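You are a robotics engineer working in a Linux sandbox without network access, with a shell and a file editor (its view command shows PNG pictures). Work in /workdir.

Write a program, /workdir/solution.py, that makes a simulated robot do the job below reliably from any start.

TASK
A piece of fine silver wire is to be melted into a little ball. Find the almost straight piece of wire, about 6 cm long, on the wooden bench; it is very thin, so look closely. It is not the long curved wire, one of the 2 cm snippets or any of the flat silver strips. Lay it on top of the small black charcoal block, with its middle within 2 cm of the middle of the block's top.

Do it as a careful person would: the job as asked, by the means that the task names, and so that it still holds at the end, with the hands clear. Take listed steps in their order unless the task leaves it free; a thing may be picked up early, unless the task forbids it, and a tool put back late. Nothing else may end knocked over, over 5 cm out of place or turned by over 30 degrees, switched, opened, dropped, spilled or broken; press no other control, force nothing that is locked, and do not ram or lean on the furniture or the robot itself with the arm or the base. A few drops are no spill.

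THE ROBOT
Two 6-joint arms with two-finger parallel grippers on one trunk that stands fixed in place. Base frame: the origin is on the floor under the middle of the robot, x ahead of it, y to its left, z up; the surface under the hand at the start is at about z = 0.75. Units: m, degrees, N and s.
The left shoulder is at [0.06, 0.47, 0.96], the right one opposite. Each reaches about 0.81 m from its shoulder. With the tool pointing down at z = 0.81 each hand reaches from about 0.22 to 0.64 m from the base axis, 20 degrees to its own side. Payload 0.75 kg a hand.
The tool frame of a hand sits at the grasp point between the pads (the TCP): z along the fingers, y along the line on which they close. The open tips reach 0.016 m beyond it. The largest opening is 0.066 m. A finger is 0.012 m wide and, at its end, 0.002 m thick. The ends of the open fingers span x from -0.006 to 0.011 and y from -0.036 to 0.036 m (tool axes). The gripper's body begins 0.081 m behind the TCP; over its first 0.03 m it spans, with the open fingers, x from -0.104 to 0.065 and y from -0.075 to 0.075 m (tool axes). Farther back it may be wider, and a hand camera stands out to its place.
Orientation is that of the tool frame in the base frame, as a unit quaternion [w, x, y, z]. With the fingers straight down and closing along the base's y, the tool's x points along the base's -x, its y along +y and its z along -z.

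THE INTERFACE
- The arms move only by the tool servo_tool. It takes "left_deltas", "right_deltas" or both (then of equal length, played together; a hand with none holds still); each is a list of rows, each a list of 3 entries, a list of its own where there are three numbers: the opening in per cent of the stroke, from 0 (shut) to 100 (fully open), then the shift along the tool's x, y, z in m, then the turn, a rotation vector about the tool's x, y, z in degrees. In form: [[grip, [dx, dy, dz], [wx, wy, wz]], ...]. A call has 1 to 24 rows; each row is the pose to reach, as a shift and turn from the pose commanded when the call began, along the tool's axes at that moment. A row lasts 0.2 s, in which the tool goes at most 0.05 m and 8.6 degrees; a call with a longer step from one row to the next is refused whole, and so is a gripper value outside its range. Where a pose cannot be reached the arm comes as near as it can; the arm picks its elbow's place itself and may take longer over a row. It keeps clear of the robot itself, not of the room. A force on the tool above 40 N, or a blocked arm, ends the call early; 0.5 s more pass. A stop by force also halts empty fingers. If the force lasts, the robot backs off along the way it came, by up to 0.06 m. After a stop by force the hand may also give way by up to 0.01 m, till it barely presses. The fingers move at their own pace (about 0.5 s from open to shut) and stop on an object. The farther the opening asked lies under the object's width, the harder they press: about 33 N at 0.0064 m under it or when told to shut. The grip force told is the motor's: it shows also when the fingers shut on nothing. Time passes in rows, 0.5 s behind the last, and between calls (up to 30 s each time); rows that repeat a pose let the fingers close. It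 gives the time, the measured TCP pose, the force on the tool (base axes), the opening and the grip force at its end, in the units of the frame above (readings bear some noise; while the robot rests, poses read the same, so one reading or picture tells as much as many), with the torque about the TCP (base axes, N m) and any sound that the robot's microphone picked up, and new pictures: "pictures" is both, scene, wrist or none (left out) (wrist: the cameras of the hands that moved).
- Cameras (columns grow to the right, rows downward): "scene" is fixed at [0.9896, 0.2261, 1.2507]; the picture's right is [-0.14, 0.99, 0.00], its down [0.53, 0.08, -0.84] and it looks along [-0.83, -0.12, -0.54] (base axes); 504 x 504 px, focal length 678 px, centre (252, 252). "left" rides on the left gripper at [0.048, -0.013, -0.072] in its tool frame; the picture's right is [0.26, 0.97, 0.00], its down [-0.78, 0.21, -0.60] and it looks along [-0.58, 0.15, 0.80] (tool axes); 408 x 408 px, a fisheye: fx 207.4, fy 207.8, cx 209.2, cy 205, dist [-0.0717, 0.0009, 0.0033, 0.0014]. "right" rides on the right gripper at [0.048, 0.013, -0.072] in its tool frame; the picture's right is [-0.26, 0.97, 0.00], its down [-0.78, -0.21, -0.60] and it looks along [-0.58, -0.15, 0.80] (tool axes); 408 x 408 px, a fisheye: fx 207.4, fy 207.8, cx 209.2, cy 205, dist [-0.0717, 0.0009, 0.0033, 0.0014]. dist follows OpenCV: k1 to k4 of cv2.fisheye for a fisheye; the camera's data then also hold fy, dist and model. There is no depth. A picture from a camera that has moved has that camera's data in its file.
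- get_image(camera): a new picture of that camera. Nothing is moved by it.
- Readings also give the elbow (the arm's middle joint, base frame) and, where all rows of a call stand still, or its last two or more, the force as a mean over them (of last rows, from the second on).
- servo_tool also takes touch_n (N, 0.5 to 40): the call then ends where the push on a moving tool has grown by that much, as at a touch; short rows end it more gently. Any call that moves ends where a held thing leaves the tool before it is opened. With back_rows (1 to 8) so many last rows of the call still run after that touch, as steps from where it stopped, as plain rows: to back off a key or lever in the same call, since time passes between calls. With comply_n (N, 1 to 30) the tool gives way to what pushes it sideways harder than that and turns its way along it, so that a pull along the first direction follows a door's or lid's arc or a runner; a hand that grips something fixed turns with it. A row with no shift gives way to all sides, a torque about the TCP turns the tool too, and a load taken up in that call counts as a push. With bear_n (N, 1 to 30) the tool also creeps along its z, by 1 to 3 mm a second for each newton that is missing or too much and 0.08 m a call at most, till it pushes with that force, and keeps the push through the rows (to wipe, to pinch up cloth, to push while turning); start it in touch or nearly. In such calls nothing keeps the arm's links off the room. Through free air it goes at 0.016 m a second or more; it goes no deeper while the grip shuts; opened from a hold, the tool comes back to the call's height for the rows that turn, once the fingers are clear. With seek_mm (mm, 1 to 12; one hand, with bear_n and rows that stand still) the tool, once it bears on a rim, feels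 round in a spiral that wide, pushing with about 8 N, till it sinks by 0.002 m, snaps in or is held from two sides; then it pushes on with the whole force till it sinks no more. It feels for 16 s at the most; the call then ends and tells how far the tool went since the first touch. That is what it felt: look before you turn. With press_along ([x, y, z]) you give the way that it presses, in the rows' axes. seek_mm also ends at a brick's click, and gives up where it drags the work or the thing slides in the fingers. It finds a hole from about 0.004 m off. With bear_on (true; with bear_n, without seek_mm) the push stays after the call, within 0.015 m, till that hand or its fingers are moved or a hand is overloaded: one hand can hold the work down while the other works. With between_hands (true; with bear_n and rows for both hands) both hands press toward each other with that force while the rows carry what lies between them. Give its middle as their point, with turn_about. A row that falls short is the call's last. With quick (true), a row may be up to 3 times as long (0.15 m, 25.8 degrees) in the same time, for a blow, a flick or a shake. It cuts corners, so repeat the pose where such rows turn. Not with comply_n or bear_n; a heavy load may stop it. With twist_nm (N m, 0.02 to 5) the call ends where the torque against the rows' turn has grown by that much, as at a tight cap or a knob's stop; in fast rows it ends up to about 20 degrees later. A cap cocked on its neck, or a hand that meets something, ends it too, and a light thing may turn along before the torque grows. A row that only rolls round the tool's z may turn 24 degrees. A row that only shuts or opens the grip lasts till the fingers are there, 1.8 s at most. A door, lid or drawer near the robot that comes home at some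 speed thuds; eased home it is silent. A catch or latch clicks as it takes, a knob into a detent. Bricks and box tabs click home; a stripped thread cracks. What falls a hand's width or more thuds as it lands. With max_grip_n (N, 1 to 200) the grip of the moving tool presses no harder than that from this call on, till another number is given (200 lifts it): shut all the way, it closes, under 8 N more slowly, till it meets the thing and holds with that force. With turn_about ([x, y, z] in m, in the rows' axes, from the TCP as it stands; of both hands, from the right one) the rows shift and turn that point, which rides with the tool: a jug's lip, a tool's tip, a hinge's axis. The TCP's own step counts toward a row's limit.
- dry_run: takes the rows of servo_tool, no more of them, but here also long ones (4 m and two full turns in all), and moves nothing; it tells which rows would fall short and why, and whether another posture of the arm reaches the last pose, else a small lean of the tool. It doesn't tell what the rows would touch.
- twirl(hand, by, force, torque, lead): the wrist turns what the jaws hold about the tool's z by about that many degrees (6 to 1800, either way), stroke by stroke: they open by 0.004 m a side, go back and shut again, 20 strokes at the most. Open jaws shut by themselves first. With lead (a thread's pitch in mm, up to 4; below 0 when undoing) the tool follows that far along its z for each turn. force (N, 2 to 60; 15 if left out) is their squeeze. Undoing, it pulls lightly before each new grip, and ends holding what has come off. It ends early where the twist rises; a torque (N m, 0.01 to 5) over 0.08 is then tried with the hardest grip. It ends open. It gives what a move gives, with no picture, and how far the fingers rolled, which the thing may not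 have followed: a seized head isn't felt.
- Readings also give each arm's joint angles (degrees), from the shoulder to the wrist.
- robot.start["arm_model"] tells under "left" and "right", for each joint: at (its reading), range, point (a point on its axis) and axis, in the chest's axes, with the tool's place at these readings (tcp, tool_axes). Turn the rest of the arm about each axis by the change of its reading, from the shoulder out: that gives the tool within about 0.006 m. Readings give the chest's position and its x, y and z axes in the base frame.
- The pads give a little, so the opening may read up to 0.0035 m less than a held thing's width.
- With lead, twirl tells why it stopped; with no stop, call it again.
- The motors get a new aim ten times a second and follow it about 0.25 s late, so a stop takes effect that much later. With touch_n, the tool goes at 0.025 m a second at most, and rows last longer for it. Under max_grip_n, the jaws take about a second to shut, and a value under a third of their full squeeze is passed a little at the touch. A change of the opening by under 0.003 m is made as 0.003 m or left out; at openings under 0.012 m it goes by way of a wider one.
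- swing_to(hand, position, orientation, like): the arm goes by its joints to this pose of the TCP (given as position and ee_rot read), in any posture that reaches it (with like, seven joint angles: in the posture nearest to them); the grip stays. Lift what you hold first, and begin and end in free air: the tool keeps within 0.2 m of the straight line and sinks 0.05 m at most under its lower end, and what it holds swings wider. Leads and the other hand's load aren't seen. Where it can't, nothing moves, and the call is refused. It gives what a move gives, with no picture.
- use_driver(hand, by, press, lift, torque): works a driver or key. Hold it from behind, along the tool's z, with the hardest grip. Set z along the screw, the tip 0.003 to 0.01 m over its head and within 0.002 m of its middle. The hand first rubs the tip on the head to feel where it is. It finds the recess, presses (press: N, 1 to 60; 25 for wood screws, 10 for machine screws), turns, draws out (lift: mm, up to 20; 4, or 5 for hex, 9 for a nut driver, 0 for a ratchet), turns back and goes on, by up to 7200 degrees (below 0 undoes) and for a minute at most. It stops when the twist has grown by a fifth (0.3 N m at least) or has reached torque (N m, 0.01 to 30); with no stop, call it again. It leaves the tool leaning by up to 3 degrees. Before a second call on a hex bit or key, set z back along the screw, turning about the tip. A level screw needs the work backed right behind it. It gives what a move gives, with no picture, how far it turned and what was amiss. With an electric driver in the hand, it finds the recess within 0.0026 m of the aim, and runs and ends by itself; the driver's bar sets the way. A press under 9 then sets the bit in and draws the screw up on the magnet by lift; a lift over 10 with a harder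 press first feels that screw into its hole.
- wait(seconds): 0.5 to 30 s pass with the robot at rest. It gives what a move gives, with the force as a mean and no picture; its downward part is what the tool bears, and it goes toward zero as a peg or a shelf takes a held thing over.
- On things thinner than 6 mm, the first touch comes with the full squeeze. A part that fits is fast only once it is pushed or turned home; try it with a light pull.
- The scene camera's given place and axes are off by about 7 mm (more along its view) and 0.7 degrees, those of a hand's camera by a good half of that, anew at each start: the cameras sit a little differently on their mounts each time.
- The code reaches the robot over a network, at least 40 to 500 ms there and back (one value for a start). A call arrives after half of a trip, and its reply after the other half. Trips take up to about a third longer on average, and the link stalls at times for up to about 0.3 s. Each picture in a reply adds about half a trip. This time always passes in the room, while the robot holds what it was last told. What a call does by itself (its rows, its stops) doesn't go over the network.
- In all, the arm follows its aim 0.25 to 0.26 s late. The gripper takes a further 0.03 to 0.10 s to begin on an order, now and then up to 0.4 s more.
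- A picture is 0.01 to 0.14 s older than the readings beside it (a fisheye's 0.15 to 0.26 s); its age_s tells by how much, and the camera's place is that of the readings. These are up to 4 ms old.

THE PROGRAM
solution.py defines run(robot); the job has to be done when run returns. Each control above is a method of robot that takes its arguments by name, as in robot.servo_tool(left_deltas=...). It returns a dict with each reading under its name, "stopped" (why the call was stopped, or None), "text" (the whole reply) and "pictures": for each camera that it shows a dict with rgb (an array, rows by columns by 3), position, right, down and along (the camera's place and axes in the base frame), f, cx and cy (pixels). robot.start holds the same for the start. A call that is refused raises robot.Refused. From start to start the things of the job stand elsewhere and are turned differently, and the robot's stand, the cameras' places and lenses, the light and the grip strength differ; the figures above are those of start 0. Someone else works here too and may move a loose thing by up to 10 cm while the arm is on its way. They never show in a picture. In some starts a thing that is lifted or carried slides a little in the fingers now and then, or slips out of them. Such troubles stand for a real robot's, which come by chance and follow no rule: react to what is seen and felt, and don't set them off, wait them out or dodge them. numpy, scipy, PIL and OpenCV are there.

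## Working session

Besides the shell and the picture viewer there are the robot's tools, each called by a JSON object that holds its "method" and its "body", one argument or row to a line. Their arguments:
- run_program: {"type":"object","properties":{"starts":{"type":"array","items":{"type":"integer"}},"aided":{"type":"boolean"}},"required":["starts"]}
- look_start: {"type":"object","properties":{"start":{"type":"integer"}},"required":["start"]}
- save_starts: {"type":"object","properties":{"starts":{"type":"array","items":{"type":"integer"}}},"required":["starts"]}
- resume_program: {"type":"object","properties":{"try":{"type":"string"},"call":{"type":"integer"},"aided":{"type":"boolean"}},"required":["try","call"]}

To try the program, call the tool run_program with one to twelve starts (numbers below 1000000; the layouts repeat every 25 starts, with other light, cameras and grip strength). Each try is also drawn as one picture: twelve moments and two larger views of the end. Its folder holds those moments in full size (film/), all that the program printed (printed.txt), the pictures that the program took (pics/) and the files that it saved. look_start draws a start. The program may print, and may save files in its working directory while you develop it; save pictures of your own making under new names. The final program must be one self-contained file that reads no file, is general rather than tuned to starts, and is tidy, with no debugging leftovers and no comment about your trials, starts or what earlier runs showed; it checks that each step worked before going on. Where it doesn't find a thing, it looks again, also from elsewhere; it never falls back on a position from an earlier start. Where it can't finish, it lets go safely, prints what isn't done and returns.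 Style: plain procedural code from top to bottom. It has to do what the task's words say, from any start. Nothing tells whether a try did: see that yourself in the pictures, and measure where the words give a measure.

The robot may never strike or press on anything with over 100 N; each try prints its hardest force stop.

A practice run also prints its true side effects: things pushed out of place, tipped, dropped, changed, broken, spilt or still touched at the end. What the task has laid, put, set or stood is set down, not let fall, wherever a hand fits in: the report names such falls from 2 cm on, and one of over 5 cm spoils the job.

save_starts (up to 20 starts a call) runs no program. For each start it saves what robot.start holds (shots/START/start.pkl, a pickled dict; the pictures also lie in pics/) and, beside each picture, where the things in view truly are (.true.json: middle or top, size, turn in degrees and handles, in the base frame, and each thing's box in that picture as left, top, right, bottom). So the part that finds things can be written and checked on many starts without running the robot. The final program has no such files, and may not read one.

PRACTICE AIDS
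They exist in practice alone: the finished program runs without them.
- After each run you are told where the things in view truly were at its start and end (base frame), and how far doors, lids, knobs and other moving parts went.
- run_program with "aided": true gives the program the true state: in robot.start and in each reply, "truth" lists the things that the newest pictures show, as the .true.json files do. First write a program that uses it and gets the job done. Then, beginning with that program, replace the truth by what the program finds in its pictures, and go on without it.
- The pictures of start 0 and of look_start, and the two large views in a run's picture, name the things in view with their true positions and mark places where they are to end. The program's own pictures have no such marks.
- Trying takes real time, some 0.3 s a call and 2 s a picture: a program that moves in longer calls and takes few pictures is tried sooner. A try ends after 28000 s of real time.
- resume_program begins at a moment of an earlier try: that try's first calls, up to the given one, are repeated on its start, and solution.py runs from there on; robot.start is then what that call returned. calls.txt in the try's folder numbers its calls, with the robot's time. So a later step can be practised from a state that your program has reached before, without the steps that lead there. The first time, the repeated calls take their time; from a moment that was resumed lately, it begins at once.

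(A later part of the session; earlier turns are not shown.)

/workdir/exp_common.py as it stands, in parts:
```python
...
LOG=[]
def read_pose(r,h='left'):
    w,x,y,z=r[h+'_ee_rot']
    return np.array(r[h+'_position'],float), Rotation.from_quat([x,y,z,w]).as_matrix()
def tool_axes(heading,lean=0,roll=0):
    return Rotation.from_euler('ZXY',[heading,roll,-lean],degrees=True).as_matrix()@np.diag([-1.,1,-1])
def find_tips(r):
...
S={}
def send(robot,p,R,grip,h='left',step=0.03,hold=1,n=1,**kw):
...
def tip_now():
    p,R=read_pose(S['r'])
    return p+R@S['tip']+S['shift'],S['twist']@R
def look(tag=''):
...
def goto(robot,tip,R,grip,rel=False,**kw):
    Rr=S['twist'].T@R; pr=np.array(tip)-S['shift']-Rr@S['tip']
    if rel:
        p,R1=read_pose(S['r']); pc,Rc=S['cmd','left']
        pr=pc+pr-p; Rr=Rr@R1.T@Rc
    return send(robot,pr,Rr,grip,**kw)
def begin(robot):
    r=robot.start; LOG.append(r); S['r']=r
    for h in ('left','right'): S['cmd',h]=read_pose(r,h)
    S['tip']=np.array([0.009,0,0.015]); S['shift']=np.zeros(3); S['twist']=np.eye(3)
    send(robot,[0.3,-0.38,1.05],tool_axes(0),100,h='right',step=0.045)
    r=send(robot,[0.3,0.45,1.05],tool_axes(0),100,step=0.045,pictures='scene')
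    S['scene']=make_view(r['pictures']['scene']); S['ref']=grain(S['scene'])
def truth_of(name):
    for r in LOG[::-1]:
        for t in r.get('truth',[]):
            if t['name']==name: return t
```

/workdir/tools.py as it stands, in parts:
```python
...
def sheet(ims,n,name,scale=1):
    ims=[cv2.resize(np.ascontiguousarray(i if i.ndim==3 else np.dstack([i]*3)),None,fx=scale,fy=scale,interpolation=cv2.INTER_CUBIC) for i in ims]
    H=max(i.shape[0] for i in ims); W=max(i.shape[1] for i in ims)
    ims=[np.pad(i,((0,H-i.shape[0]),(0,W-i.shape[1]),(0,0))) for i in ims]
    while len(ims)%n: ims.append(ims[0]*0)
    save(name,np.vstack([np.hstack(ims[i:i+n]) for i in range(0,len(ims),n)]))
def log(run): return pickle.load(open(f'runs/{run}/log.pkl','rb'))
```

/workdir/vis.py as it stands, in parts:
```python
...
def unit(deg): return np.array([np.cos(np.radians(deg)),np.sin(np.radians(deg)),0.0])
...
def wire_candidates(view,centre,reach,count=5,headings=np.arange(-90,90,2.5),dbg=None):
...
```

View /workdir/tmp/a.png

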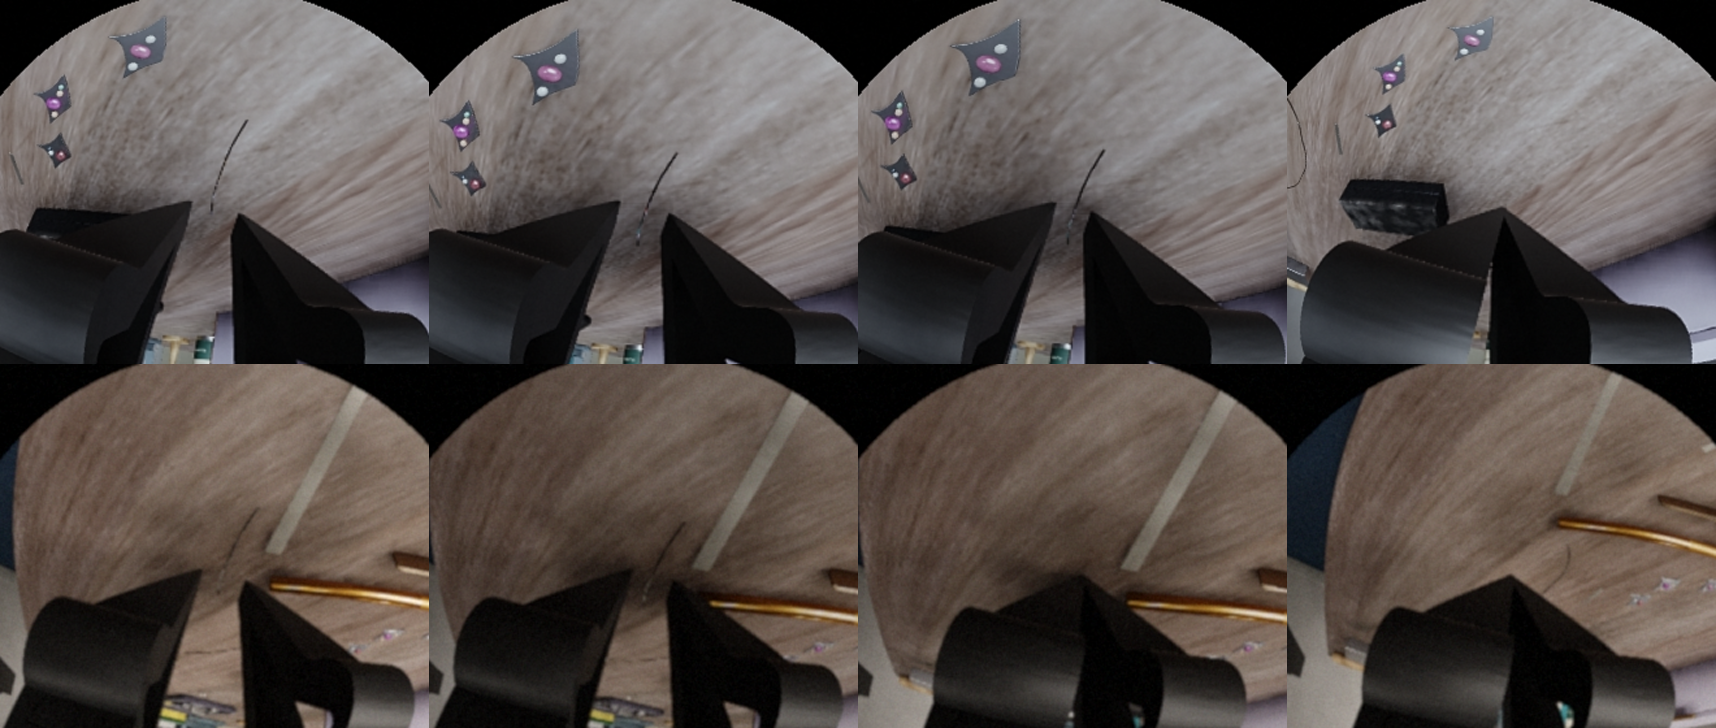

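View /workdir/tmp/b.png

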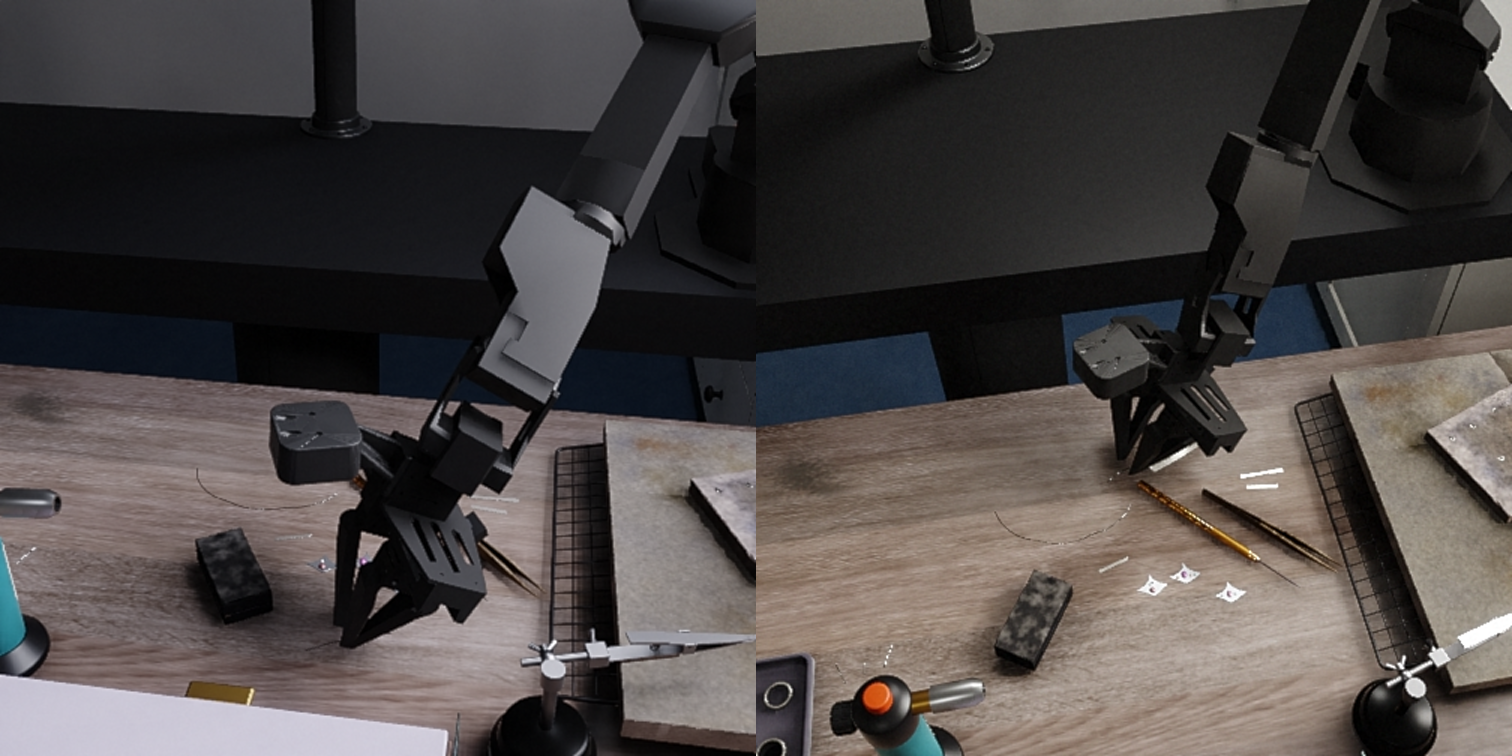

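```bash
cd /workdir; cat > exp2.py <<'E'
def run(robot):
    try: trial(robot)
    finally: pickle.dump(LOG,open('log.pkl','wb'))
def swing(robot,h,p,R):
    q=Rotation.from_matrix(R).as_quat()
    S['r']=robot.swing_to(hand=h,position=list(p),orientation=[q[3],q[0],q[1],q[2]]); S['cmd',h]=(np.array(p,float),R)
def trial(robot):
    begin(robot)
    r=goto(robot,[0.42,0.05,0.93],tool_axes(-45,10),100,hold=3,pictures='wrist'); t=find_tips(r); print(t); S['tip']=t[0]; look('survey')
    at=[0.46,0.01]; hd=-50
    for lean in (-20,-10,0,10,20,30):
        if lean<0: at=[0.36,0.07]
        else: at=[0.36,0.03]
        R=tool_axes(hd,lean)
        goto(robot,[at[0],at[1],0.80],R,20,hold=3)
        goto(robot,[at[0],at[1],0.775],R,20,rel=True,step=0.01,hold=3,pictures='wrist'); look()
        goto(robot,[at[0],at[1],0.757],R,20,rel=True,step=0.005,hold=2)
        zs=[]
        for k in range(14):
            z0=tip_now()[0][2]; p,Rc=S['cmd','left']
            r=send(robot,p-[0,0,0.0015],Rc,20); zs.append((round(tip_now()[0][2]*1000-750,1),r['left_contact_force'][2]))
            if r['left_contact_force'][2]>9.5: break
        r=send(robot,*S['cmd','left'],20,pictures='wrist'); look()
        t,Rt=tip_now(); print('LEAN',lean,'height',round(t[2]*1000-750,2),np.round(Rotation.from_matrix(Rt@R.T).as_rotvec(degrees=True),1),[(float(a),b) for a,b in zs])
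        p,Rc=S['cmd','left']; send(robot,p+[0,0,0.06],Rc,20)
    # side view by the other hand
    goto(robot,[0.38,0.0,0.9],tool_axes(0,0),60,hold=2)
    swing(robot,'right',[0.38,-0.15,0.93],tool_axes(90,45))
    r=send(robot,[0.38,-0.075,0.915],tool_axes(90,45),100,h='right',step=0.01,hold=3,pictures='wrist')
    goto(robot,[0.38,0.0,0.9],tool_axes(0,0),0,hold=4)
    LOG.append(robot.get_image(camera='right'))
E
cat vis.py exp_common.py exp2.py > solution.py
```

```text
(no output)
```

{"method": "run_program", "body": {
  "starts": [0]
}}

```text
start 0: the program ran to its end; ended at 149 s after 110 calls; force stops 0; side effects: none; picture: runs/005_start0/film.png
truly, at the start (base frame, m): short silver wire middle [0.541, 0.146, 0.75], turned -90.0 degrees; charcoal block middle [0.501, 0.057, 0.76], turned 32.0 degrees; torch igniter button middle [0.585, -0.075, 0.897], slid to -0.0 (shut 0.0, open 0.005); torch gas knob middle [0.585, -0.1, 0.875], turned to 0.0 degrees (shut 0.0, open 120.0); third hand jaw middle [0.58, 0.339, 0.826], turned to -0.0 degrees (shut 0.0, open 10.0); third hand arm middle [0.59, 0.301, 0.818], turned to 0.0 degrees (shut -25.0, open 50.0); third hand swivel middle [0.61, 0.271, 0.818], turned to 0.0 degrees (shut -80.0, open 80.0); butane blowtorch middle [0.585, -0.059, 0.821], turned -90.0 degrees; soldering block middle [0.408, 0.456, 0.786], turned -69.0 degrees; narrow silver ring middle [0.515, -0.18, 0.756], turned -90.0 degrees; brass tweezers arm middle [0.439, 0.227, 0.755], turned to -0.0 degrees (shut 0.0, open 4.0); blackened silver ring middle [0.51, -0.212, 0.757], turned -90.0 degrees; steel bench block middle [0.35, -0.3, 0.76], turned -86.0 degrees; thin silver offcut middle [0.447,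 0.086, 0.75], turned -90.0 degrees; brass tweezers middle [0.44, 0.221, 0.755], turned 46.0 degrees; short silver offcut middle [0.394, 0.228, 0.75], turned -90.0 degrees
truly, at the end (base frame, m): short silver wire middle [0.541, 0.146, 0.75], turned -90.0 degrees; charcoal block middle [0.501, 0.057, 0.76], turned 32.0 degrees; first long silver wire bend middle [0.417, 0.064, 0.75], turned to -0.0 degrees (shut 0.0, open 80.0); long silver wire middle [0.403, 0.096, 0.75], turned -90.0 degrees; thin silver offcut middle [0.447, 0.086, 0.75], turned -90.0 degrees; silver wire snippet middle [0.495, -0.1, 0.75], turned -20.0 degrees; silver wire snippet middle [0.499, -0.118, 0.75], turned 2.0 degrees; torch igniter button middle [0.585, -0.075, 0.897], slid to -0.0 (shut 0.0, open 0.005); silver wire snippet middle [0.503, -0.136, 0.75], turned 24.0 degrees; silver star plate middle [0.47, 0.115, 0.75], turned -90.0 degrees; fourth silver bezel strip bend middle [0.358, 0.141, 0.752], turned to 0.0 degrees (shut 0.0, open 80.0); torch gas knob middle [0.585, -0.1, 0.875], turned to 0.0 degrees (shut 0.0, open 120.0); purple stone middle [0.466, 0.143, 0.752], turned -90.0 degrees; third silver bezel strip bend middle [0.352, 0.154, 0.751], turned to 0.0 degrees (shut 0.0, open 80.0); silver star plate middle [0.464, 0.144, 0.75], turned -90.0 degrees; soldering pick middle [0.434, 0.177, 0.754], turned 43.0 degrees
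truly, parts that move: torch igniter button slides from 0 (shut) to 5 (open) mm: -0 at the start, -0 to -0 on the way, -0 at the end; torch gas knob turns from 0 (shut) to 120 (open) degrees: 0 at the start, 0 to 0 on the way, 0 at the end; third hand jaw turns from 0 (shut) to 10 (open) degrees: -0 at the start, -0 to -0 on the way, -0 at the end; third hand arm turns from -25 (shut) to 50 (open) degrees: 0 at the start, 0 to 0 on the way, 0 at the end; third hand swivel turns from -80 (shut) to 80 (open) degrees: 0 at the start, 0 to 0 on the way, 0 at the end; brass tweezers arm turns from 0 (shut) to 4 (open) degrees: -0 at the start, -0 to -0 on the way, -0 at the end; fourth silver bezel strip bend turns from 0 (shut) to 80 (open) degrees: 0 at the start, 0 to 0 on the way, 0 at the end; third silver bezel strip bend turns from 0 (shut) to 80 (open) degrees: 0 at the start, 0 to 0 on the way, 0 at the end
(array([ 0.01156195, -0.00330903,  0.01300057]), np.float64(0.9653295203420384), np.float32(93.16213))
look survey 329 369 shift [-3.6 -6.4 -1.3] twist [-2.6  0.7  3.1] tip [0.4124 0.0473 0.9297]
look  143 181 shift [-5.  -7.6 -4. ] twist [-1.6 -0.3  3.3] tip [0.3613 0.0684 0.7773]
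look  112 125 shift [-5.3 -7.6 -4.1] twist [-1.5 -0.2  3.3] tip [0.3587 0.0696 0.7539]
LEAN -20 height 3.92 [ 0.2  0.3 -0.4] [(4.6, 3.8), (4.0, 6.5), (4.0, 8.4), (4.0, 9.4), (4.0, 11.7)]
look  148 168 shift [-4.4 -8.3 -2.8] twist [-1.9  0.1  3.5] tip [0.3622 0.0692 0.7772]
look  110 124 shift [-4.2 -8.6 -2.6] twist [-1.9  0.1  3.5] tip [0.3648 0.0662 0.7549]
LEAN -10 height 4.9 [-1.4 -1.1  0.3] [(22.2, 3.0), (21.9, 4.1), (21.6, 4.5), (19.8, 3.6), (19.6, 5.3), (17.1, 5.2), (15.5, 4.9), (15.3, 4.6), (13.7, 4.8), (12.4, 5.0), (8.8, 4.9), (8.0, 4.9), (5.5, 4.5), (5.0, 5.2)]
look  154 167 shift [-4.  -8.3 -1.3] twist [-2.2  0.5  3.5] tip [0.3606 0.0303 0.7786]
look  113 121 shift [-4.2 -8.6 -1.1] twist [-2.3  0.5  3.5] tip [0.3641 0.025  0.7537]
LEAN 0 height 3.66 [-1.8 -1.1 -0.1] [(23.0, 4.5), (22.0, 3.7), (20.0, 4.8), (18.5, 5.2), (17.6, 5.0), (15.9, 4.6), (14.8, 4.8), (11.8, 4.5), (9.9, 4.4), (9.1, 5.0), (7.8, 5.3), (7.0, 5.4), (5.1, 5.4), (3.7, 5.3)]
look  135 148 shift [-3.4 -8.7 -0.3] twist [-2.5  0.8  3.5] tip [0.3611 0.0302 0.7776]
look  112 116 shift [-3.6 -8.8  0.1] twist [-2.6  0.8  3.5] tip [0.3626 0.0256 0.7564]
LEAN 10 height 6.4 [-1.9 -1.2  0.1] [(24.3, 4.1), (24.1, 5.3), (22.4, 5.5), (21.4, 4.8), (19.8, 6.0), (18.5, 5.8), (15.2, 6.0), (13.8, 5.0), (13.1, 4.4), (12.6, 6.2), (9.6, 4.4), (9.4, 5.1), (8.3, 5.4), (6.2, 5.1)]
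look  126 136 shift [-2.9 -8.3  1.1] twist [-2.8  1.1  3.4] tip [0.3618 0.0307 0.7801]
look  80 84 shift [-2.9 -8.6  1. ] twist [-2.9  1.   3.4] tip [0.3619 0.0271 0.7524]
LEAN 20 height 2.39 [-1.6 -0.7  0.2] [(24.3, 6.7), (23.4, 5.4), (21.0, 5.7), (18.4, 4.8), (16.3, 6.4), (16.0, 5.7), (13.9, 5.4), (12.6, 6.0), (11.9, 5.1), (9.4, 5.5), (6.3, 6.2), (5.0, 5.4), (3.2, 4.1), (2.9, 5.0)]
look  107 116 shift [-2.4 -8.   2.1] twist [-3.1  1.4  3.1] tip [0.3634 0.0287 0.7865]
look  53 58 shift [-3.4 -8.5  2.2] twist [-3.1  1.5  3.2] tip [0.3606 0.0288 0.75  ]
LEAN 30 height -0.05 [-0.4 -0.6  0.6] [(12.0, 5.7), (9.2, 6.7), (7.1, 6.0), (6.5, 6.6), (4.7, 7.6), (3.2, 7.5), (2.1, 6.3), (2.6, 6.0), (1.2, 5.5), (-0.1, 8.3), (-0.1, 9.6)]
```

```bash
cd /workdir; python3 -c "
from tools import *
L=log('005_start0')
ims=[r['pictures']['right']['rgb'] for r in L[1:] if 'right' in r['pictures']]
sheet([(255*(i/255.)**0.55).astype('u1') for i in ims],2,'tmp/a.png',2)
for r in L[-4:-1]: print(r['left_position'],r['left_ee_rot'],r['right_position'],r['right_ee_rot'])
"
```

```text
[0.3962, 0.0101, 0.9107] [0.017, 0.032, 0.999, 0.031] [0.2979, -0.3819, 1.0511] [0.0, 0.001, 1.0, 0.007]
[0.3966, 0.0099, 0.9106] [0.017, 0.031, 0.999, 0.031] [0.3767, -0.0792, 0.9072] [0.261, -0.653, 0.656, 0.273]
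[0.3968, 0.0102, 0.9101] [0.017, 0.029, 0.999, 0.03] [0.3771, -0.0788, 0.9075] [0.262, -0.653, 0.656, 0.273]
```

View /workdir/tmp/a.png

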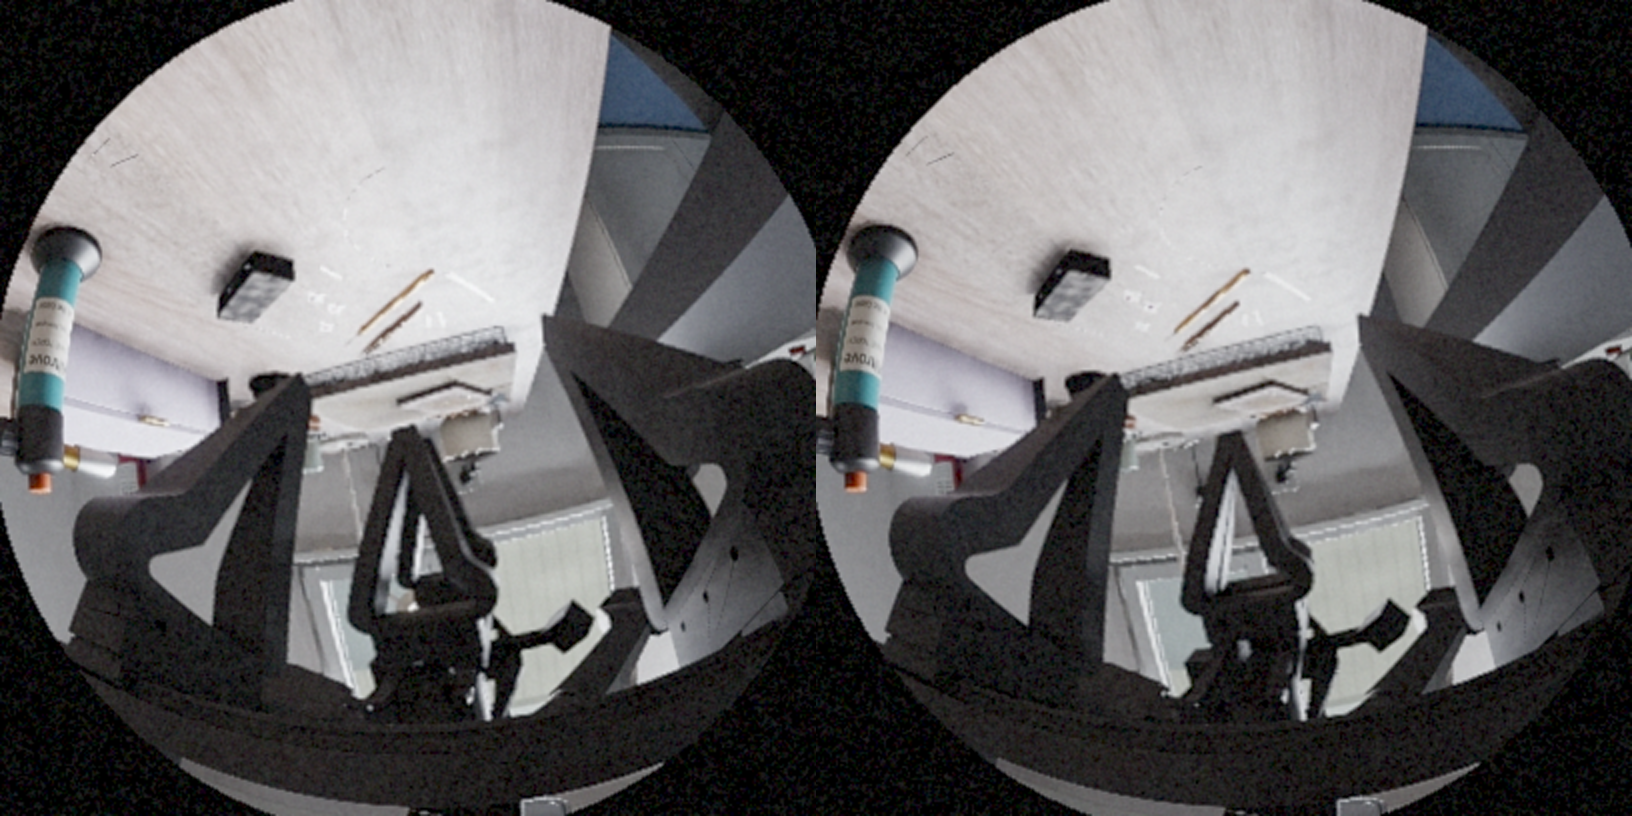

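```bash
cd /workdir; python3 -c "
from tools import *
L=log('005_start0')
for r in L[12:56]:
    if 'left_position' in r: print(r['clock'],r['left_position'],r['left_ee_rot'],r['left_contact_force'],r['left_joint angles'],r['stopped'])
print(L[15]['text'][-700:])
" | sed 's/, /,/g'
```

```text
22.2 [0.3758,0.0666,0.7659] [-0.165,0.443,0.877,0.09] [-16.4,21.1,11.4] [52.4,64.9,0.0,40.9,-1.1,95.8,-1.2] None
24.2 [0.3704,0.0731,0.7946] [-0.186,0.441,0.872,0.1] [-2.7,2.9,-7.4] [52.4,62.8,0.0,40.3,-1.1,101.4,-1.3] None
25.9 [0.3739,0.0721,0.7977] [-0.1,0.446,0.887,0.06] [16.4,-23.9,-5.1] [52.2,51.7,0.0,59.1,-1.3,82.4,-0.9] None
27.3 [0.3774,0.0682,0.7906] [-0.082,0.446,0.89,0.051] [16.0,-22.4,-5.3] [52.2,51.7,0.0,60.4,-1.3,79.0,-0.6] None
29.9 [0.3788,0.0667,0.7863] [-0.073,0.445,0.891,0.047] [4.9,-6.0,2.1] [52.2,51.6,0.0,61.3,-1.3,77.0,-0.6] None
30.9 [0.379,0.0664,0.7859] [-0.072,0.445,0.891,0.047] [3.7,-5.0,3.0] [52.2,51.6,0.0,61.4,-1.3,76.8,-0.6] None
32.0 [0.379,0.0664,0.7856] [-0.072,0.445,0.891,0.047] [0.0,0.5,4.1] [52.2,51.6,0.0,61.4,-1.3,76.8,-0.6] None
33.0 [0.3791,0.0662,0.7853] [-0.071,0.446,0.891,0.046] [-1.9,2.3,4.5] [52.2,51.6,0.0,61.4,-1.3,76.7,-0.6] None
34.1 [0.3795,0.0659,0.7835] [-0.069,0.445,0.891,0.046] [-4.2,6.2,3.6] [52.2,51.8,0.0,61.4,-1.4,76.3,-0.6] None
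35.1 [0.3795,0.0659,0.7833] [-0.07,0.446,0.891,0.046] [-0.7,2.0,5.3] [52.2,51.8,0.0,61.4,-1.4,76.3,-0.6] None
36.2 [0.3798,0.0657,0.7808] [-0.07,0.446,0.891,0.046] [-4.1,5.5,5.2] [52.2,52.1,0.0,61.4,-1.4,76.0,-0.6] None
37.2 [0.3794,0.066,0.7792] [-0.07,0.446,0.891,0.047] [-4.4,5.3,4.9] [52.2,52.2,0.0,61.4,-1.4,76.0,-0.6] None
38.4 [0.3797,0.0657,0.779] [-0.07,0.446,0.891,0.046] [-2.6,3.4,4.6] [52.2,52.3,0.0,61.4,-1.4,75.8,-0.6] None
39.4 [0.3798,0.0658,0.7774] [-0.07,0.446,0.891,0.046] [-3.6,4.7,4.8] [52.2,52.4,0.0,61.4,-1.4,75.7,-0.6] None
40.5 [0.3803,0.065,0.7762] [-0.067,0.446,0.891,0.045] [3.3,-3.5,5.0] [52.2,52.5,0.0,61.5,-1.4,75.3,-0.5] None
41.5 [0.3795,0.0662,0.7725] [-0.071,0.446,0.891,0.047] [-4.7,6.9,4.9] [52.2,52.9,0.0,61.5,-1.4,75.3,-0.5] None
42.6 [0.3799,0.0656,0.7717] [-0.069,0.446,0.891,0.046] [-0.7,0.9,4.9] [52.2,53.0,0.0,61.5,-1.4,75.0,-0.5] None
43.6 [0.3796,0.0662,0.7692] [-0.071,0.446,0.891,0.047] [-6.9,8.8,4.5] [52.2,53.3,0.0,61.5,-1.4,75.0,-0.5] None
44.7 [0.3799,0.0658,0.7687] [-0.069,0.446,0.891,0.046] [-3.2,5.0,5.2] [52.2,53.3,0.0,61.5,-1.4,74.8,-0.5] None
45.8 [0.3796,0.0658,0.7685] [-0.07,0.446,0.891,0.047] [-4.1,5.4,4.6] [52.2,53.3,0.0,61.5,-1.4,74.8,-0.5] None
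47.7 [0.3747,0.0717,0.8038] [-0.089,0.445,0.889,0.057] [-2.1,3.7,-9.1] [52.2,50.3,0.0,60.5,-1.4,81.2,-0.6] None
49.4 [0.373,0.0348,0.7988] [-0.018,0.45,0.892,0.027] [15.0,-20.5,-4.0] [54.9,50.0,0.0,61.3,-1.8,72.0,1.9] None
50.8 [0.3741,0.0308,0.7927] [-0.005,0.45,0.893,0.017] [12.9,-18.6,-4.4] [54.9,49.9,0.0,62.6,-1.5,68.9,1.9] None
53.4 [0.3779,0.0262,0.7898] [0.011,0.45,0.893,0.009] [2.7,-3.0,4.6] [54.9,49.9,0.0,63.3,-1.6,66.1,2.1] None
54.4 [0.3774,0.0266,0.7875] [0.01,0.45,0.893,0.01] [-1.0,2.7,4.5] [54.9,50.1,0.0,63.4,-1.6,66.1,2.1] None
55.5 [0.3772,0.0267,0.7865] [0.01,0.45,0.893,0.01] [-5.8,8.5,3.7] [55.0,50.2,0.0,63.4,-1.6,66.0,2.1] None
56.5 [0.377,0.0271,0.7845] [0.008,0.45,0.893,0.011] [-5.6,8.2,4.8] [55.0,50.4,0.0,63.3,-1.6,66.0,2.1] None
57.5 [0.3777,0.0263,0.7831] [0.011,0.45,0.893,0.009] [-1.8,3.4,5.2] [55.0,50.6,0.0,63.3,-1.6,65.6,2.1] None
58.6 [0.3776,0.026,0.7822] [0.011,0.45,0.893,0.009] [1.4,-0.9,5.0] [55.0,50.7,0.0,63.4,-1.6,65.4,2.1] None
59.6 [0.3774,0.0265,0.7804] [0.01,0.45,0.893,0.01] [-2.7,4.2,4.6] [55.0,50.9,0.0,63.4,-1.7,65.4,2.1] None
60.7 [0.3779,0.0255,0.7794] [0.012,0.45,0.893,0.009] [2.6,-3.5,4.8] [55.0,50.9,0.0,63.4,-1.7,64.9,2.1] None
61.7 [0.3775,0.0264,0.7764] [0.011,0.45,0.893,0.009] [-2.8,3.8,4.5] [55.0,51.2,0.0,63.4,-1.7,64.9,2.1] None
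62.8 [0.3775,0.0263,0.7744] [0.01,0.45,0.893,0.01] [-2.2,3.1,4.4] [55.0,51.4,0.0,63.4,-1.7,64.7,2.1] None
63.8 [0.3776,0.0262,0.7737] [0.011,0.45,0.893,0.009] [-1.7,3.9,5.0] [55.0,51.5,0.0,63.4,-1.7,64.6,2.1] None
64.8 [0.3774,0.0262,0.7724] [0.011,0.45,0.893,0.009] [-2.1,2.6,5.3] [55.0,51.7,0.0,63.4,-1.7,64.4,2.1] None
65.9 [0.3779,0.0258,0.7716] [0.011,0.45,0.893,0.009] [0.9,-1.7,5.4] [55.0,51.8,0.0,63.5,-1.7,64.2,2.1] None
66.9 [0.3777,0.0263,0.7696] [0.01,0.451,0.892,0.01] [-3.0,4.2,5.4] [55.0,51.9,0.0,63.5,-1.7,64.1,2.1] None
68.0 [0.3776,0.0261,0.7683] [0.011,0.451,0.892,0.009] [-2.0,2.1,5.3] [55.0,52.1,0.0,63.5,-1.7,63.9,2.1] None
69.2 [0.3775,0.0262,0.768] [0.011,0.451,0.892,0.009] [-2.5,2.4,3.6] [55.0,52.1,0.0,63.5,-1.7,63.9,2.1] None
71.1 [0.3725,0.0335,0.8006] [-0.009,0.449,0.893,0.02] [-0.2,-0.2,-8.0] [55.0,49.0,0.0,62.9,-1.7,70.2,2.1] None
72.8 [0.3736,0.0361,0.7977] [0.06,0.451,0.891,-0.007] [14.0,-18.3,-5.4] [55.1,43.2,0.0,75.1,-3.0,55.4,2.9] None
74.2 [0.3723,0.0329,0.7926] [0.075,0.45,0.89,-0.017] [12.2,-15.6,-4.9] [55.3,42.8,0.0,77.1,-3.0,51.6,3.4] None
76.8 [0.3743,0.0292,0.7904] [0.089,0.448,0.889,-0.026] [1.2,-0.6,3.6] [55.4,42.8,0.0,77.9,-3.1,49.1,3.6] None
77.8 [0.3745,0.0292,0.7896] [0.09,0.448,0.889,-0.026] [3.2,-3.4,4.1] [55.4,42.8,0.0,78.0,-3.1,48.7,3.6] None
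.65,-5.21]
left_torque: [0.33,0.18,-0.05]
left_finger_gap: 0.0128
left_finger_force: 0.0
left_joint angles: [52.2,51.7,0.0,60.4,-1.3,79.0,-0.6]
left_elbow: [0.2269,0.2547,1.0988]
right_position: [0.2987,-0.3816,1.0486]
right_ee_rot: [-0.003,0.0,1.0,0.003]
right_contact_force: [4.9,1.3,0.2]
right_mean force: [4.55,2.21,-0.25]
right_torque: [0.01,-0.03,-0.04]
right_finger_gap: 0.066
right_finger_force: 0.0
right_joint angles: [20.0,-19.6,0.0,112.3,0.5,87.4,19.9]
right_elbow: [0.0179,-0.485,1.2629]
left joints allow a turn about the tool's z of: [170.0,-170.0]
chest position: [-0.0001,0.0001,0.9598]
chest axes: [[1.0,0.0,0.0],[0.0,1.0,0.0],[0.0,0.0,1.0]]
```

```bash
cd /workdir; cat >> exp_common.py <<'E'
def shift_by(robot,dp,dR,grip,step=0.03,hold=1,**kw):
    p,R=read_pose(S['r'])
    d=R.T@np.array(dp,float); w=R.T@np.degrees(dR)
    n=int(max(1,np.ceil(np.linalg.norm(d)/step),np.ceil(np.linalg.norm(w)/7)))
    rows=[[grip,list(d*min(1,(i+1)/n)),list(w*min(1,(i+1)/n))] for i in range(n+hold)]
    r=robot.servo_tool(left_deltas=rows,**kw); S['r']=r; LOG.append(r)
    if r['stopped']: print('STOPPED',r['stopped'])
    return r
Z3=np.zeros(3)
def toward(robot,tip,R,grip,**kw):
    Rr=S['twist'].T@R; pr=np.array(tip)-S['shift']-Rr@S['tip']; p,R1=read_pose(S['r'])
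    return shift_by(robot,pr-p,Rotation.from_matrix(Rr@R1.T).as_rotvec(),grip,**kw)
def miss(tip,R):
    t,Rt=tip_now(); return t-tip,Rotation.from_matrix(Rt@R.T).as_rotvec(degrees=True)
def settle(robot,tip,R,grip,tol=0.001,ztol=0.003,atol=0.8,n=6,**kw):
    for i in range(n):
        toward(robot,tip,R,grip,**kw); e,a=miss(tip,R)
        if abs(e@R[:,1])<tol and np.linalg.norm(e[:2])<3*tol and abs(e[2])<ztol and np.abs(a).max()<atol: break
    print('  settle',i+1,np.round(e*1000,1),np.round(a,1))
def snap(robot,tag=''):
    g=robot.get_image(camera='left'); r=dict(S['r']); r['pictures']=g['pictures']; r['truth']=g.get('truth',[]); S['r']=r; LOG.append(r)
    return look(tag)
def wire_truth(r):
    return [(t['centre'],t['yaw'],t['tilt'],t['foot_top_z']) for t in r.get('truth',[]) if t['name']=='short silver wire']
E
cat > exp3.py <<'E'
def run(robot):
    try: trial(robot)
    finally: pickle.dump(LOG,open('log.pkl','wb'))
def trial(robot):
    begin(robot)
    r=toward(robot,[0.42,0.05,0.93],tool_axes(-45,10),100,hold=3,pictures='wrist'); t=find_tips(r); print(t); S['tip']=t[0]; look('survey')
    at=np.array(truth_of('short silver wire')['centre'],float); hd=-66
    for lean,force,press in ((0,3,2),(0,8,2),(15,3,2),(28,3,2),(0,200,2)):
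        print('=== lean',lean,'force',force,'press',press)
        toward(robot,[at[0],at[1],0.85],tool_axes(hd,lean),20)
        toward(robot,[at[0],at[1],0.80],tool_axes(hd,lean),20,hold=2); v=snap(robot,'hover')
        w=wire_candidates(v,at,0.06,1,hd+np.arange(-20,21,1.))[0]; print(w)
        if w['score']<0.45 or np.linalg.norm(w['at']-at)>0.025: print('no wire'); return
        at=w['at']; hd=w['heading']; R=tool_axes(hd,lean)
        g=at+unit(hd)*(-0.005 if lean==0 else 0)
        settle(robot,[g[0],g[1],0.775],R,20,step=0.01); snap(robot,'low')
        settle(robot,[g[0],g[1],0.757],R,20,step=0.005)
        r=shift_by(robot,Z3,Z3,20,hold=7,bear_n=press); print(r['text'][-300:].split('\n')[-1],r['left_contact_force'],r['left_position']); snap(robot,'down')
        e,a=miss(np.array([g[0],g[1],0.75]),R); print('off along/across/up',np.round(1000*np.array([e@unit(hd),e@unit(hd+90),e[2]]),1),'tilt',np.round(a,1))
        r=shift_by(robot,Z3,Z3,0,hold=9,max_grip_n=force,pictures='wrist'); print('shut',r['left_finger_gap'],r['left_finger_force'],r['left_contact_force'],r['left_position'],wire_truth(r))
        r=shift_by(robot,[0,0,0.05],Z3,0,step=0.005,hold=2,pictures='both'); print('lifted',r['left_finger_gap'],r['left_finger_force'],r['left_position'],wire_truth(r))
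        if not wire_truth(r): return
        settle(robot,[g[0],g[1],0.757],R,0,step=0.005,tol=0.002)
        r=shift_by(robot,Z3,Z3,0,hold=7,bear_n=press,pictures='wrist'); print('set down',wire_truth(r))
        r=shift_by(robot,Z3,Z3,20,hold=4,max_grip_n=200)
        r=shift_by(robot,[0,0,0.05],Z3,20,step=0.01,hold=2,pictures='both'); print('released',wire_truth(r))
E
cat vis.py exp_common.py exp3.py > solution.py
```

```text
(no output)
```

{"method": "run_program", "body": {
  "starts": [0],
  "aided": true
}}

```text
start 0: the program ran to its end; ended at 173 s after 101 calls; force stops 1, the hardest at 40 N; side effects: none; picture: runs/006_start0/film.png
truly, at the start (base frame, m): short silver wire middle [0.541, 0.146, 0.75], turned -90.0 degrees; charcoal block middle [0.501, 0.057, 0.76], turned 32.0 degrees; torch igniter button middle [0.585, -0.075, 0.897], slid to -0.0 (shut 0.0, open 0.005); torch gas knob middle [0.585, -0.1, 0.875], turned to 0.0 degrees (shut 0.0, open 120.0); third hand jaw middle [0.58, 0.339, 0.826], turned to -0.0 degrees (shut 0.0, open 10.0); third hand arm middle [0.59, 0.301, 0.818], turned to 0.0 degrees (shut -25.0, open 50.0); third hand swivel middle [0.61, 0.271, 0.818], turned to 0.0 degrees (shut -80.0, open 80.0); butane blowtorch middle [0.585, -0.059, 0.821], turned -90.0 degrees; soldering block middle [0.408, 0.456, 0.786], turned -69.0 degrees; narrow silver ring middle [0.515, -0.18, 0.756], turned -90.0 degrees; brass tweezers arm middle [0.439, 0.227, 0.755], turned to -0.0 degrees (shut 0.0, open 4.0); blackened silver ring middle [0.51, -0.212, 0.757], turned -90.0 degrees; steel bench block middle [0.35, -0.3, 0.76], turned -86.0 degrees; thin silver offcut middle [0.447, 0.086,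 0.75], turned -90.0 degrees; brass tweezers middle [0.44, 0.221, 0.755], turned 46.0 degrees; short silver offcut middle [0.394, 0.228, 0.75], turned -90.0 degrees
truly, at the end (base frame, m): short silver wire middle [0.484, 0.14, 0.75], turned -77.0 degrees; charcoal block middle [0.594, 0.036, 0.76], turned 27.0 degrees; purple stone middle [0.466, 0.143, 0.752], turned -90.0 degrees; silver star plate middle [0.464, 0.144, 0.75], turned -90.0 degrees; pink stone middle [0.488, 0.176, 0.752], turned -99.0 degrees; silver star plate middle [0.469, 0.115, 0.75], turned -89.0 degrees; silver star plate middle [0.484, 0.178, 0.75], turned -100.0 degrees; thin silver offcut middle [0.447, 0.086, 0.75], turned -90.0 degrees; soldering pick middle [0.434, 0.177, 0.754], turned 43.0 degrees; brass tweezers middle [0.44, 0.221, 0.755], turned 46.0 degrees; brass tweezers arm middle [0.439, 0.227, 0.755], turned to -0.0 degrees (shut 0.0, open 4.0); long silver wire middle [0.403, 0.096, 0.75], turned -90.0 degrees; short silver offcut middle [0.394, 0.228, 0.75], turned -90.0 degrees; fourth silver bezel strip bend middle [0.358, 0.141, 0.752], turned to 0.0 degrees (shut 0.0, open 80.0); third silver bezel strip bend middle [0.352, 0.154, 0.751], turned to 0.0 degrees (shut 0.0, open 80.0); long silver offcut middle [0.38, 0.231, 0.75], turned -90.0 degrees
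truly, parts that move: torch igniter button slides from 0 (shut) to 5 (open) mm: -0 at the start, -0 to -0 on the way, -0 at the end; torch gas knob turns from 0 (shut) to 120 (open) degrees: 0 at the start, 0 to 0 on the way, 0 at the end; third hand jaw turns from 0 (shut) to 10 (open) degrees: -0 at the start, -0 to -0 on the way, -0 at the end; third hand arm turns from -25 (shut) to 50 (open) degrees: 0 at the start, 0 to 0 on the way, 0 at the end; third hand swivel turns from -80 (shut) to 80 (open) degrees: 0 at the start, 0 to 0 on the way, 0 at the end; brass tweezers arm turns from 0 (shut) to 4 (open) degrees: -0 at the start, -0 to -0 on the way, -0 at the end; fourth silver bezel strip bend turns from 0 (shut) to 80 (open) degrees: 0 at the start, 0 to 0 on the way, 0 at the end; third silver bezel strip bend turns from 0 (shut) to 80 (open) degrees: 0 at the start, 0 to 0 on the way, 0 at the end
0.5 -2.5] [ 0.   0.6 -0.2]
set down [([0.509, 0.141, 0.75], -57.0, 180, [0.75, 0.751])]
released [([0.509, 0.141, 0.75], -57.0, 180, [0.75, 0.751])]
=== lean 28 force 3 press 2
look hover 144 157 shift [-1.3 -9.4  1.2] twist [-1.7  1.1  3.6] tip [0.5299 0.1362 0.8256]
{'score': 0.8408540487289429, 'at': array([0.50490197, 0.13575228, 0.75      ]), 'heading': np.float64(-80.0), 'side': -1, 'on': 0.9871166348457336, 'beyond': 0.2069377899169922}
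  settle 1 [ 0.6  1.7 -0.9] [-0.3 -0.  -0.1]
look low 94 107 shift [-0.4 -9.5  1.6] twist [-1.6  0.8  3.8] tip [0.5064 0.1374 0.7745]
  settle 3 [-0.6 -0.5 -1.1] [ 0.1 -0.1 -0.1]
chest axes: [[1.0, 0.0, 0.0001], [0.0, 1.0, 0.0], [-0.0001, 0.0, 1.0]] [-15.1, 10.6, 8.8] [0.5102, 0.1384, 0.7659]
look down 56 68 shift [-1.3 -9.2  0.9] twist [-1.5  1.   3.9] tip [0.5054 0.1335 0.7497]
off along/across/up [ 2.3  0.1 -0.3] tilt [0.2 0.1 0. ]
shut 0.0 12.3 [-12.6, 7.4, 6.2] [0.5119, 0.1361, 0.7667] [([0.511, 0.141, 0.75], -56.0, 179, [0.75, 0.751])]
lifted 0.0 12.4 [0.5048, 0.1394, 0.7907] [([0.506, 0.142, 0.75], -56.0, 180, [0.75, 0.751])]
  settle 3 [-1.5  2.4 -1.9] [0.4 0.6 0.1]
set down [([0.506, 0.142, 0.75], -56.0, 180, [0.75, 0.751])]
STOPPED stopped in row 1 (left hand): the force on the tool passed its limit at 40 N (the readings are from after the stop); the commanded pose is now the measured one
released [([0.496, 0.141, 0.75], -59.0, 180, [0.75, 0.751])]
=== lean 0 force 200 press 2
look hover 136 153 shift [ -4.  -10.8  -2.5] twist [-2.   0.1  3.4] tip [0.5048 0.1311 0.8029]
{'score': 0.6569249629974365, 'at': array([0.49241818, 0.13494294, 0.75      ]), 'heading': np.float64(-84.0), 'side': -1, 'on': 0.9939060211181641, 'beyond': 0.5704993009567261}
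  settle 1 [-1.1  1.7 -2.9] [0.3 0.1 0.7]
look low 89 108 shift [ -4.2 -11.5  -2.7] twist [-1.9  0.   3.6] tip [0.4907 0.1409 0.7718]
  settle 2 [-0.3  0.2 -2.3] [-0.1  0.1 -0.2]
stops so far: 1, the hardest at 40 N [-3.8, 1.5, 11.1] [0.5012, 0.1387, 0.765]
look down 65 77 shift [ -4.4 -11.5  -2.5] twist [-1.9  0.1  3.6] tip [0.493  0.1392 0.7497]
off along/across/up [ 0.8  1.1 -0.3] tilt [-0.4 -0.2 -0.3]
shut 0.0 25.4 [-10.9, 7.5, 10.5] [0.4999, 0.1377, 0.7649] [([0.49, 0.138, 0.75], -79.0, 180, [0.75, 0.751])]
lifted 0.0 25.9 [0.4949, 0.1436, 0.784] [([0.487, 0.139, 0.75], -75.0, 180, [0.75, 0.751])]
  settle 4 [-0.9  0.5  0.7] [-0.   0.1  0.1]
set down [([0.487, 0.139, 0.75], -75.0, 180, [0.75, 0.751])]
released [([0.484, 0.14, 0.75], -77.0, 180, [0.75, 0.751])]
```

```bash
cd /workdir; for d in runs/006*; do echo $d; cat $d/printed.txt | sed 's/  */ /g' | grep -v '^look \(low\|hover\)' | cut -c1-220; done
```

```text
runs/006_start0
(array([ 0.01176233, -0.00336947, 0.01312813]), np.float64(0.9527935319659662), np.float32(94.78651))
look survey 324 369 shift [-3.6 -6.2 -1.2] twist [-2.6 0.7 3.1] tip [0.4095 0.0468 0.9301]
=== lean 0 force 3 press 2
{'score': 0.4818904399871826, 'at': array([0.52752199, 0.14982011, 0.75 ]), 'heading': np.float64(-71.0), 'side': 1, 'on': 0.5768917202949524, 'beyond': 0.12448525428771973}
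 settle 2 [0.1 0.3 0.5] [ 0. -0.2 0.1]
 settle 4 [-0.2 -0.7 -0.2] [0. 0.1 0.1]
chest axes: [[1.0, 0.0, 0.0002], [0.0, 1.0, 0.0], [-0.0002, 0.0, 1.0]] [-8.2, 4.5, 10.7] [0.5358, 0.1535, 0.7651]
look down 68 75 shift [ -4.3 -10.5 -2.6] twist [-1.9 -0.1 3.4] tip [0.525 0.1539 0.7498]
off along/across/up [ 0.3 -1.1 -0.2] tilt [0.2 0.3 0.1]
shut 0.0 14.8 [-15.1, 10.4, 9.7] [0.5373, 0.1538, 0.7649] [([0.548, 0.147, 0.75], -98.0, 0, [0.75, 0.751])]
lifted 0.0 14.9 [0.5298, 0.1584, 0.7834] [([0.548, 0.147, 0.75], -98.0, 0, [0.75, 0.751])]
 settle 3 [ 0.2 -0.1 3. ] [-0.1 -0.4 0.1]
set down [([0.548, 0.147, 0.75], -98.0, 0, [0.75, 0.751])]
released [([0.548, 0.147, 0.75], -98.0, 0, [0.75, 0.751])]
=== lean 0 force 8 press 2
{'score': 0.8513745069503784, 'at': array([0.53819114, 0.14284378, 0.75 ]), 'heading': np.float64(-75.0), 'side': 1, 'on': 0.9586676359176636, 'beyond': 0.1375138759613037}
 settle 2 [ 0.8 -0.8 -1.1] [-0.1 -0.1 -0. ]
 settle 4 [-0.7 0.3 -2.8] [-0.1 0.1 0. ]
chest axes: [[1.0, 0.0, 0.0002], [0.0, 1.0, 0.0], [-0.0002, 0.0, 1.0]] [-9.4, 6.7, 10.1] [0.5458, 0.1478, 0.7651]
look down 65 72 shift [ -4.3 -10.7 -2.8] twist [-1.9 -0. 3.4] tip [0.5357 0.1484 0.7496]
off along/across/up [-1. -1. -0.4] tilt [-0.1 0.2 0.2]
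shut 0.0 1.2 [8.7, -5.7, 10.5] [0.5458, 0.1455, 0.7657] [([0.546, 0.145, 0.75], -98.0, 1, [0.75, 0.751])]
lifted 0.0 0.1 [0.5369, 0.1513, 0.7809] [([0.543, 0.147, 0.75], -98.0, 0, [0.75, 0.751])]
 settle 4 [-0.2 0.6 -0.9] [0.1 0.1 0. ]
set down [([0.543, 0.147, 0.75], -98.0, 0, [0.75, 0.751])]
released [([0.531, 0.144, 0.75], -104.0, 0, [0.75, 0.751])]
=== lean 15 force 3 press 2
{'score': 0.7854064106941223, 'at': array([0.52155687, 0.13919671, 0.75 ]), 'heading': np.float64(-81.0), 'side': 1, 'on': 0.9061159491539001, 'beyond': 0.1935521364212036}
 settle 1 [ 0.2 -0.5 -1. ] [ 0.1 -0.2 0.2]
 settle 3 [-0.1 -0. -2.5] [ 0. -0. -0.2]
chest axes: [[1.0, 0.0, 0.0002], [0.0, 1.0, -0.0001], [-0.0002, 0.0001, 1.0]] [-20.2, 13.5, 10.1] [0.528, 0.1421, 0.7658]
look down 60 71 shift [ -3.1 -10.7 -0.4] twist [-1.7 0.6 3.7] tip [0.5209 0.1395 0.7499]
off along/across/up [-0.4 -0.6 -0.1] tilt [ 0.2 0.1 -0.2]
shut 0.0097 2.2 [-15.0, 9.9, 9.6] [0.5285, 0.1412, 0.7657] [([0.531, 0.144, 0.75], -104.0, 0, [0.75, 0.751])]
lifted 0.0 23.4 [0.5214, 0.144, 0.7861] [([0.509, 0.141, 0.75], -57.0, 180, [0.75, 0.751])]
 settle 6 [-2.5 0.5 -2.5] [ 0. 0.6 -0.2]
set down [([0.509, 0.141, 0.75], -57.0, 180, [0.75, 0.751])]
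released [([0.509, 0.141, 0.75], -57.0, 180, [0.75, 0.751])]
=== lean 28 force 3 press 2
{'score': 0.8408540487289429, 'at': array([0.50490197, 0.13575228, 0.75 ]), 'heading': np.float64(-80.0), 'side': -1, 'on': 0.9871166348457336, 'beyond': 0.2069377899169922}
 settle 1 [ 0.6 1.7 -0.9] [-0.3 -0. -0.1]
 settle 3 [-0.6 -0.5 -1.1] [ 0.1 -0.1 -0.1]
chest axes: [[1.0, 0.0, 0.0001], [0.0, 1.0, 0.0], [-0.0001, 0.0, 1.0]] [-15.1, 10.6, 8.8] [0.5102, 0.1384, 0.7659]
look down 56 68 shift [-1.3 -9.2 0.9] twist [-1.5 1. 3.9] tip [0.5054 0.1335 0.7497]
off along/across/up [ 2.3 0.1 -0.3] tilt [0.2 0.1 0. ]
shut 0.0 12.3 [-12.6, 7.4, 6.2] [0.5119, 0.1361, 0.7667] [([0.511, 0.141, 0.75], -56.0, 179, [0.75, 0.751])]
lifted 0.0 12.4 [0.5048, 0.1394, 0.7907] [([0.506, 0.142, 0.75], -56.0, 180, [0.75, 0.751])]
 settle 3 [-1.5 2.4 -1.9] [0.4 0.6 0.1]
set down [([0.506, 0.142, 0.75], -56.0, 180, [0.75, 0.751])]
STOPPED stopped in row 1 (left hand): the force on the tool passed its limit at 40 N (the readings are from after the stop); the commanded pose is now the measured one
released [([0.496, 0.141, 0.75], -59.0, 180, [0.75, 0.751])]
=== lean 0 force 200 press 2
{'score': 0.6569249629974365, 'at': array([0.49241818, 0.13494294, 0.75 ]), 'heading': np.float64(-84.0), 'side': -1, 'on': 0.9939060211181641, 'beyond': 0.5704993009567261}
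 settle 1 [-1.1 1.7 -2.9] [0.3 0.1 0.7]
 settle 2 [-0.3 0.2 -2.3] [-0.1 0.1 -0.2]
stops so far: 1, the hardest at 40 N [-3.8, 1.5, 11.1] [0.5012, 0.1387, 0.765]
look down 65 77 shift [ -4.4 -11.5 -2.5] twist [-1.9 0.1 3.6] tip [0.493 0.1392 0.7497]
off along/across/up [ 0.8 1.1 -0.3] tilt [-0.4 -0.2 -0.3]
shut 0.0 25.4 [-10.9, 7.5, 10.5] [0.4999, 0.1377, 0.7649] [([0.49, 0.138, 0.75], -79.0, 180, [0.75, 0.751])]
lifted 0.0 25.9 [0.4949, 0.1436, 0.784] [([0.487, 0.139, 0.75], -75.0, 180, [0.75, 0.751])]
 settle 4 [-0.9 0.5 0.7] [-0. 0.1 0.1]
set down [([0.487, 0.139, 0.75], -75.0, 180, [0.75, 0.751])]
released [([0.484, 0.14, 0.75], -77.0, 180, [0.75, 0.751])]
```

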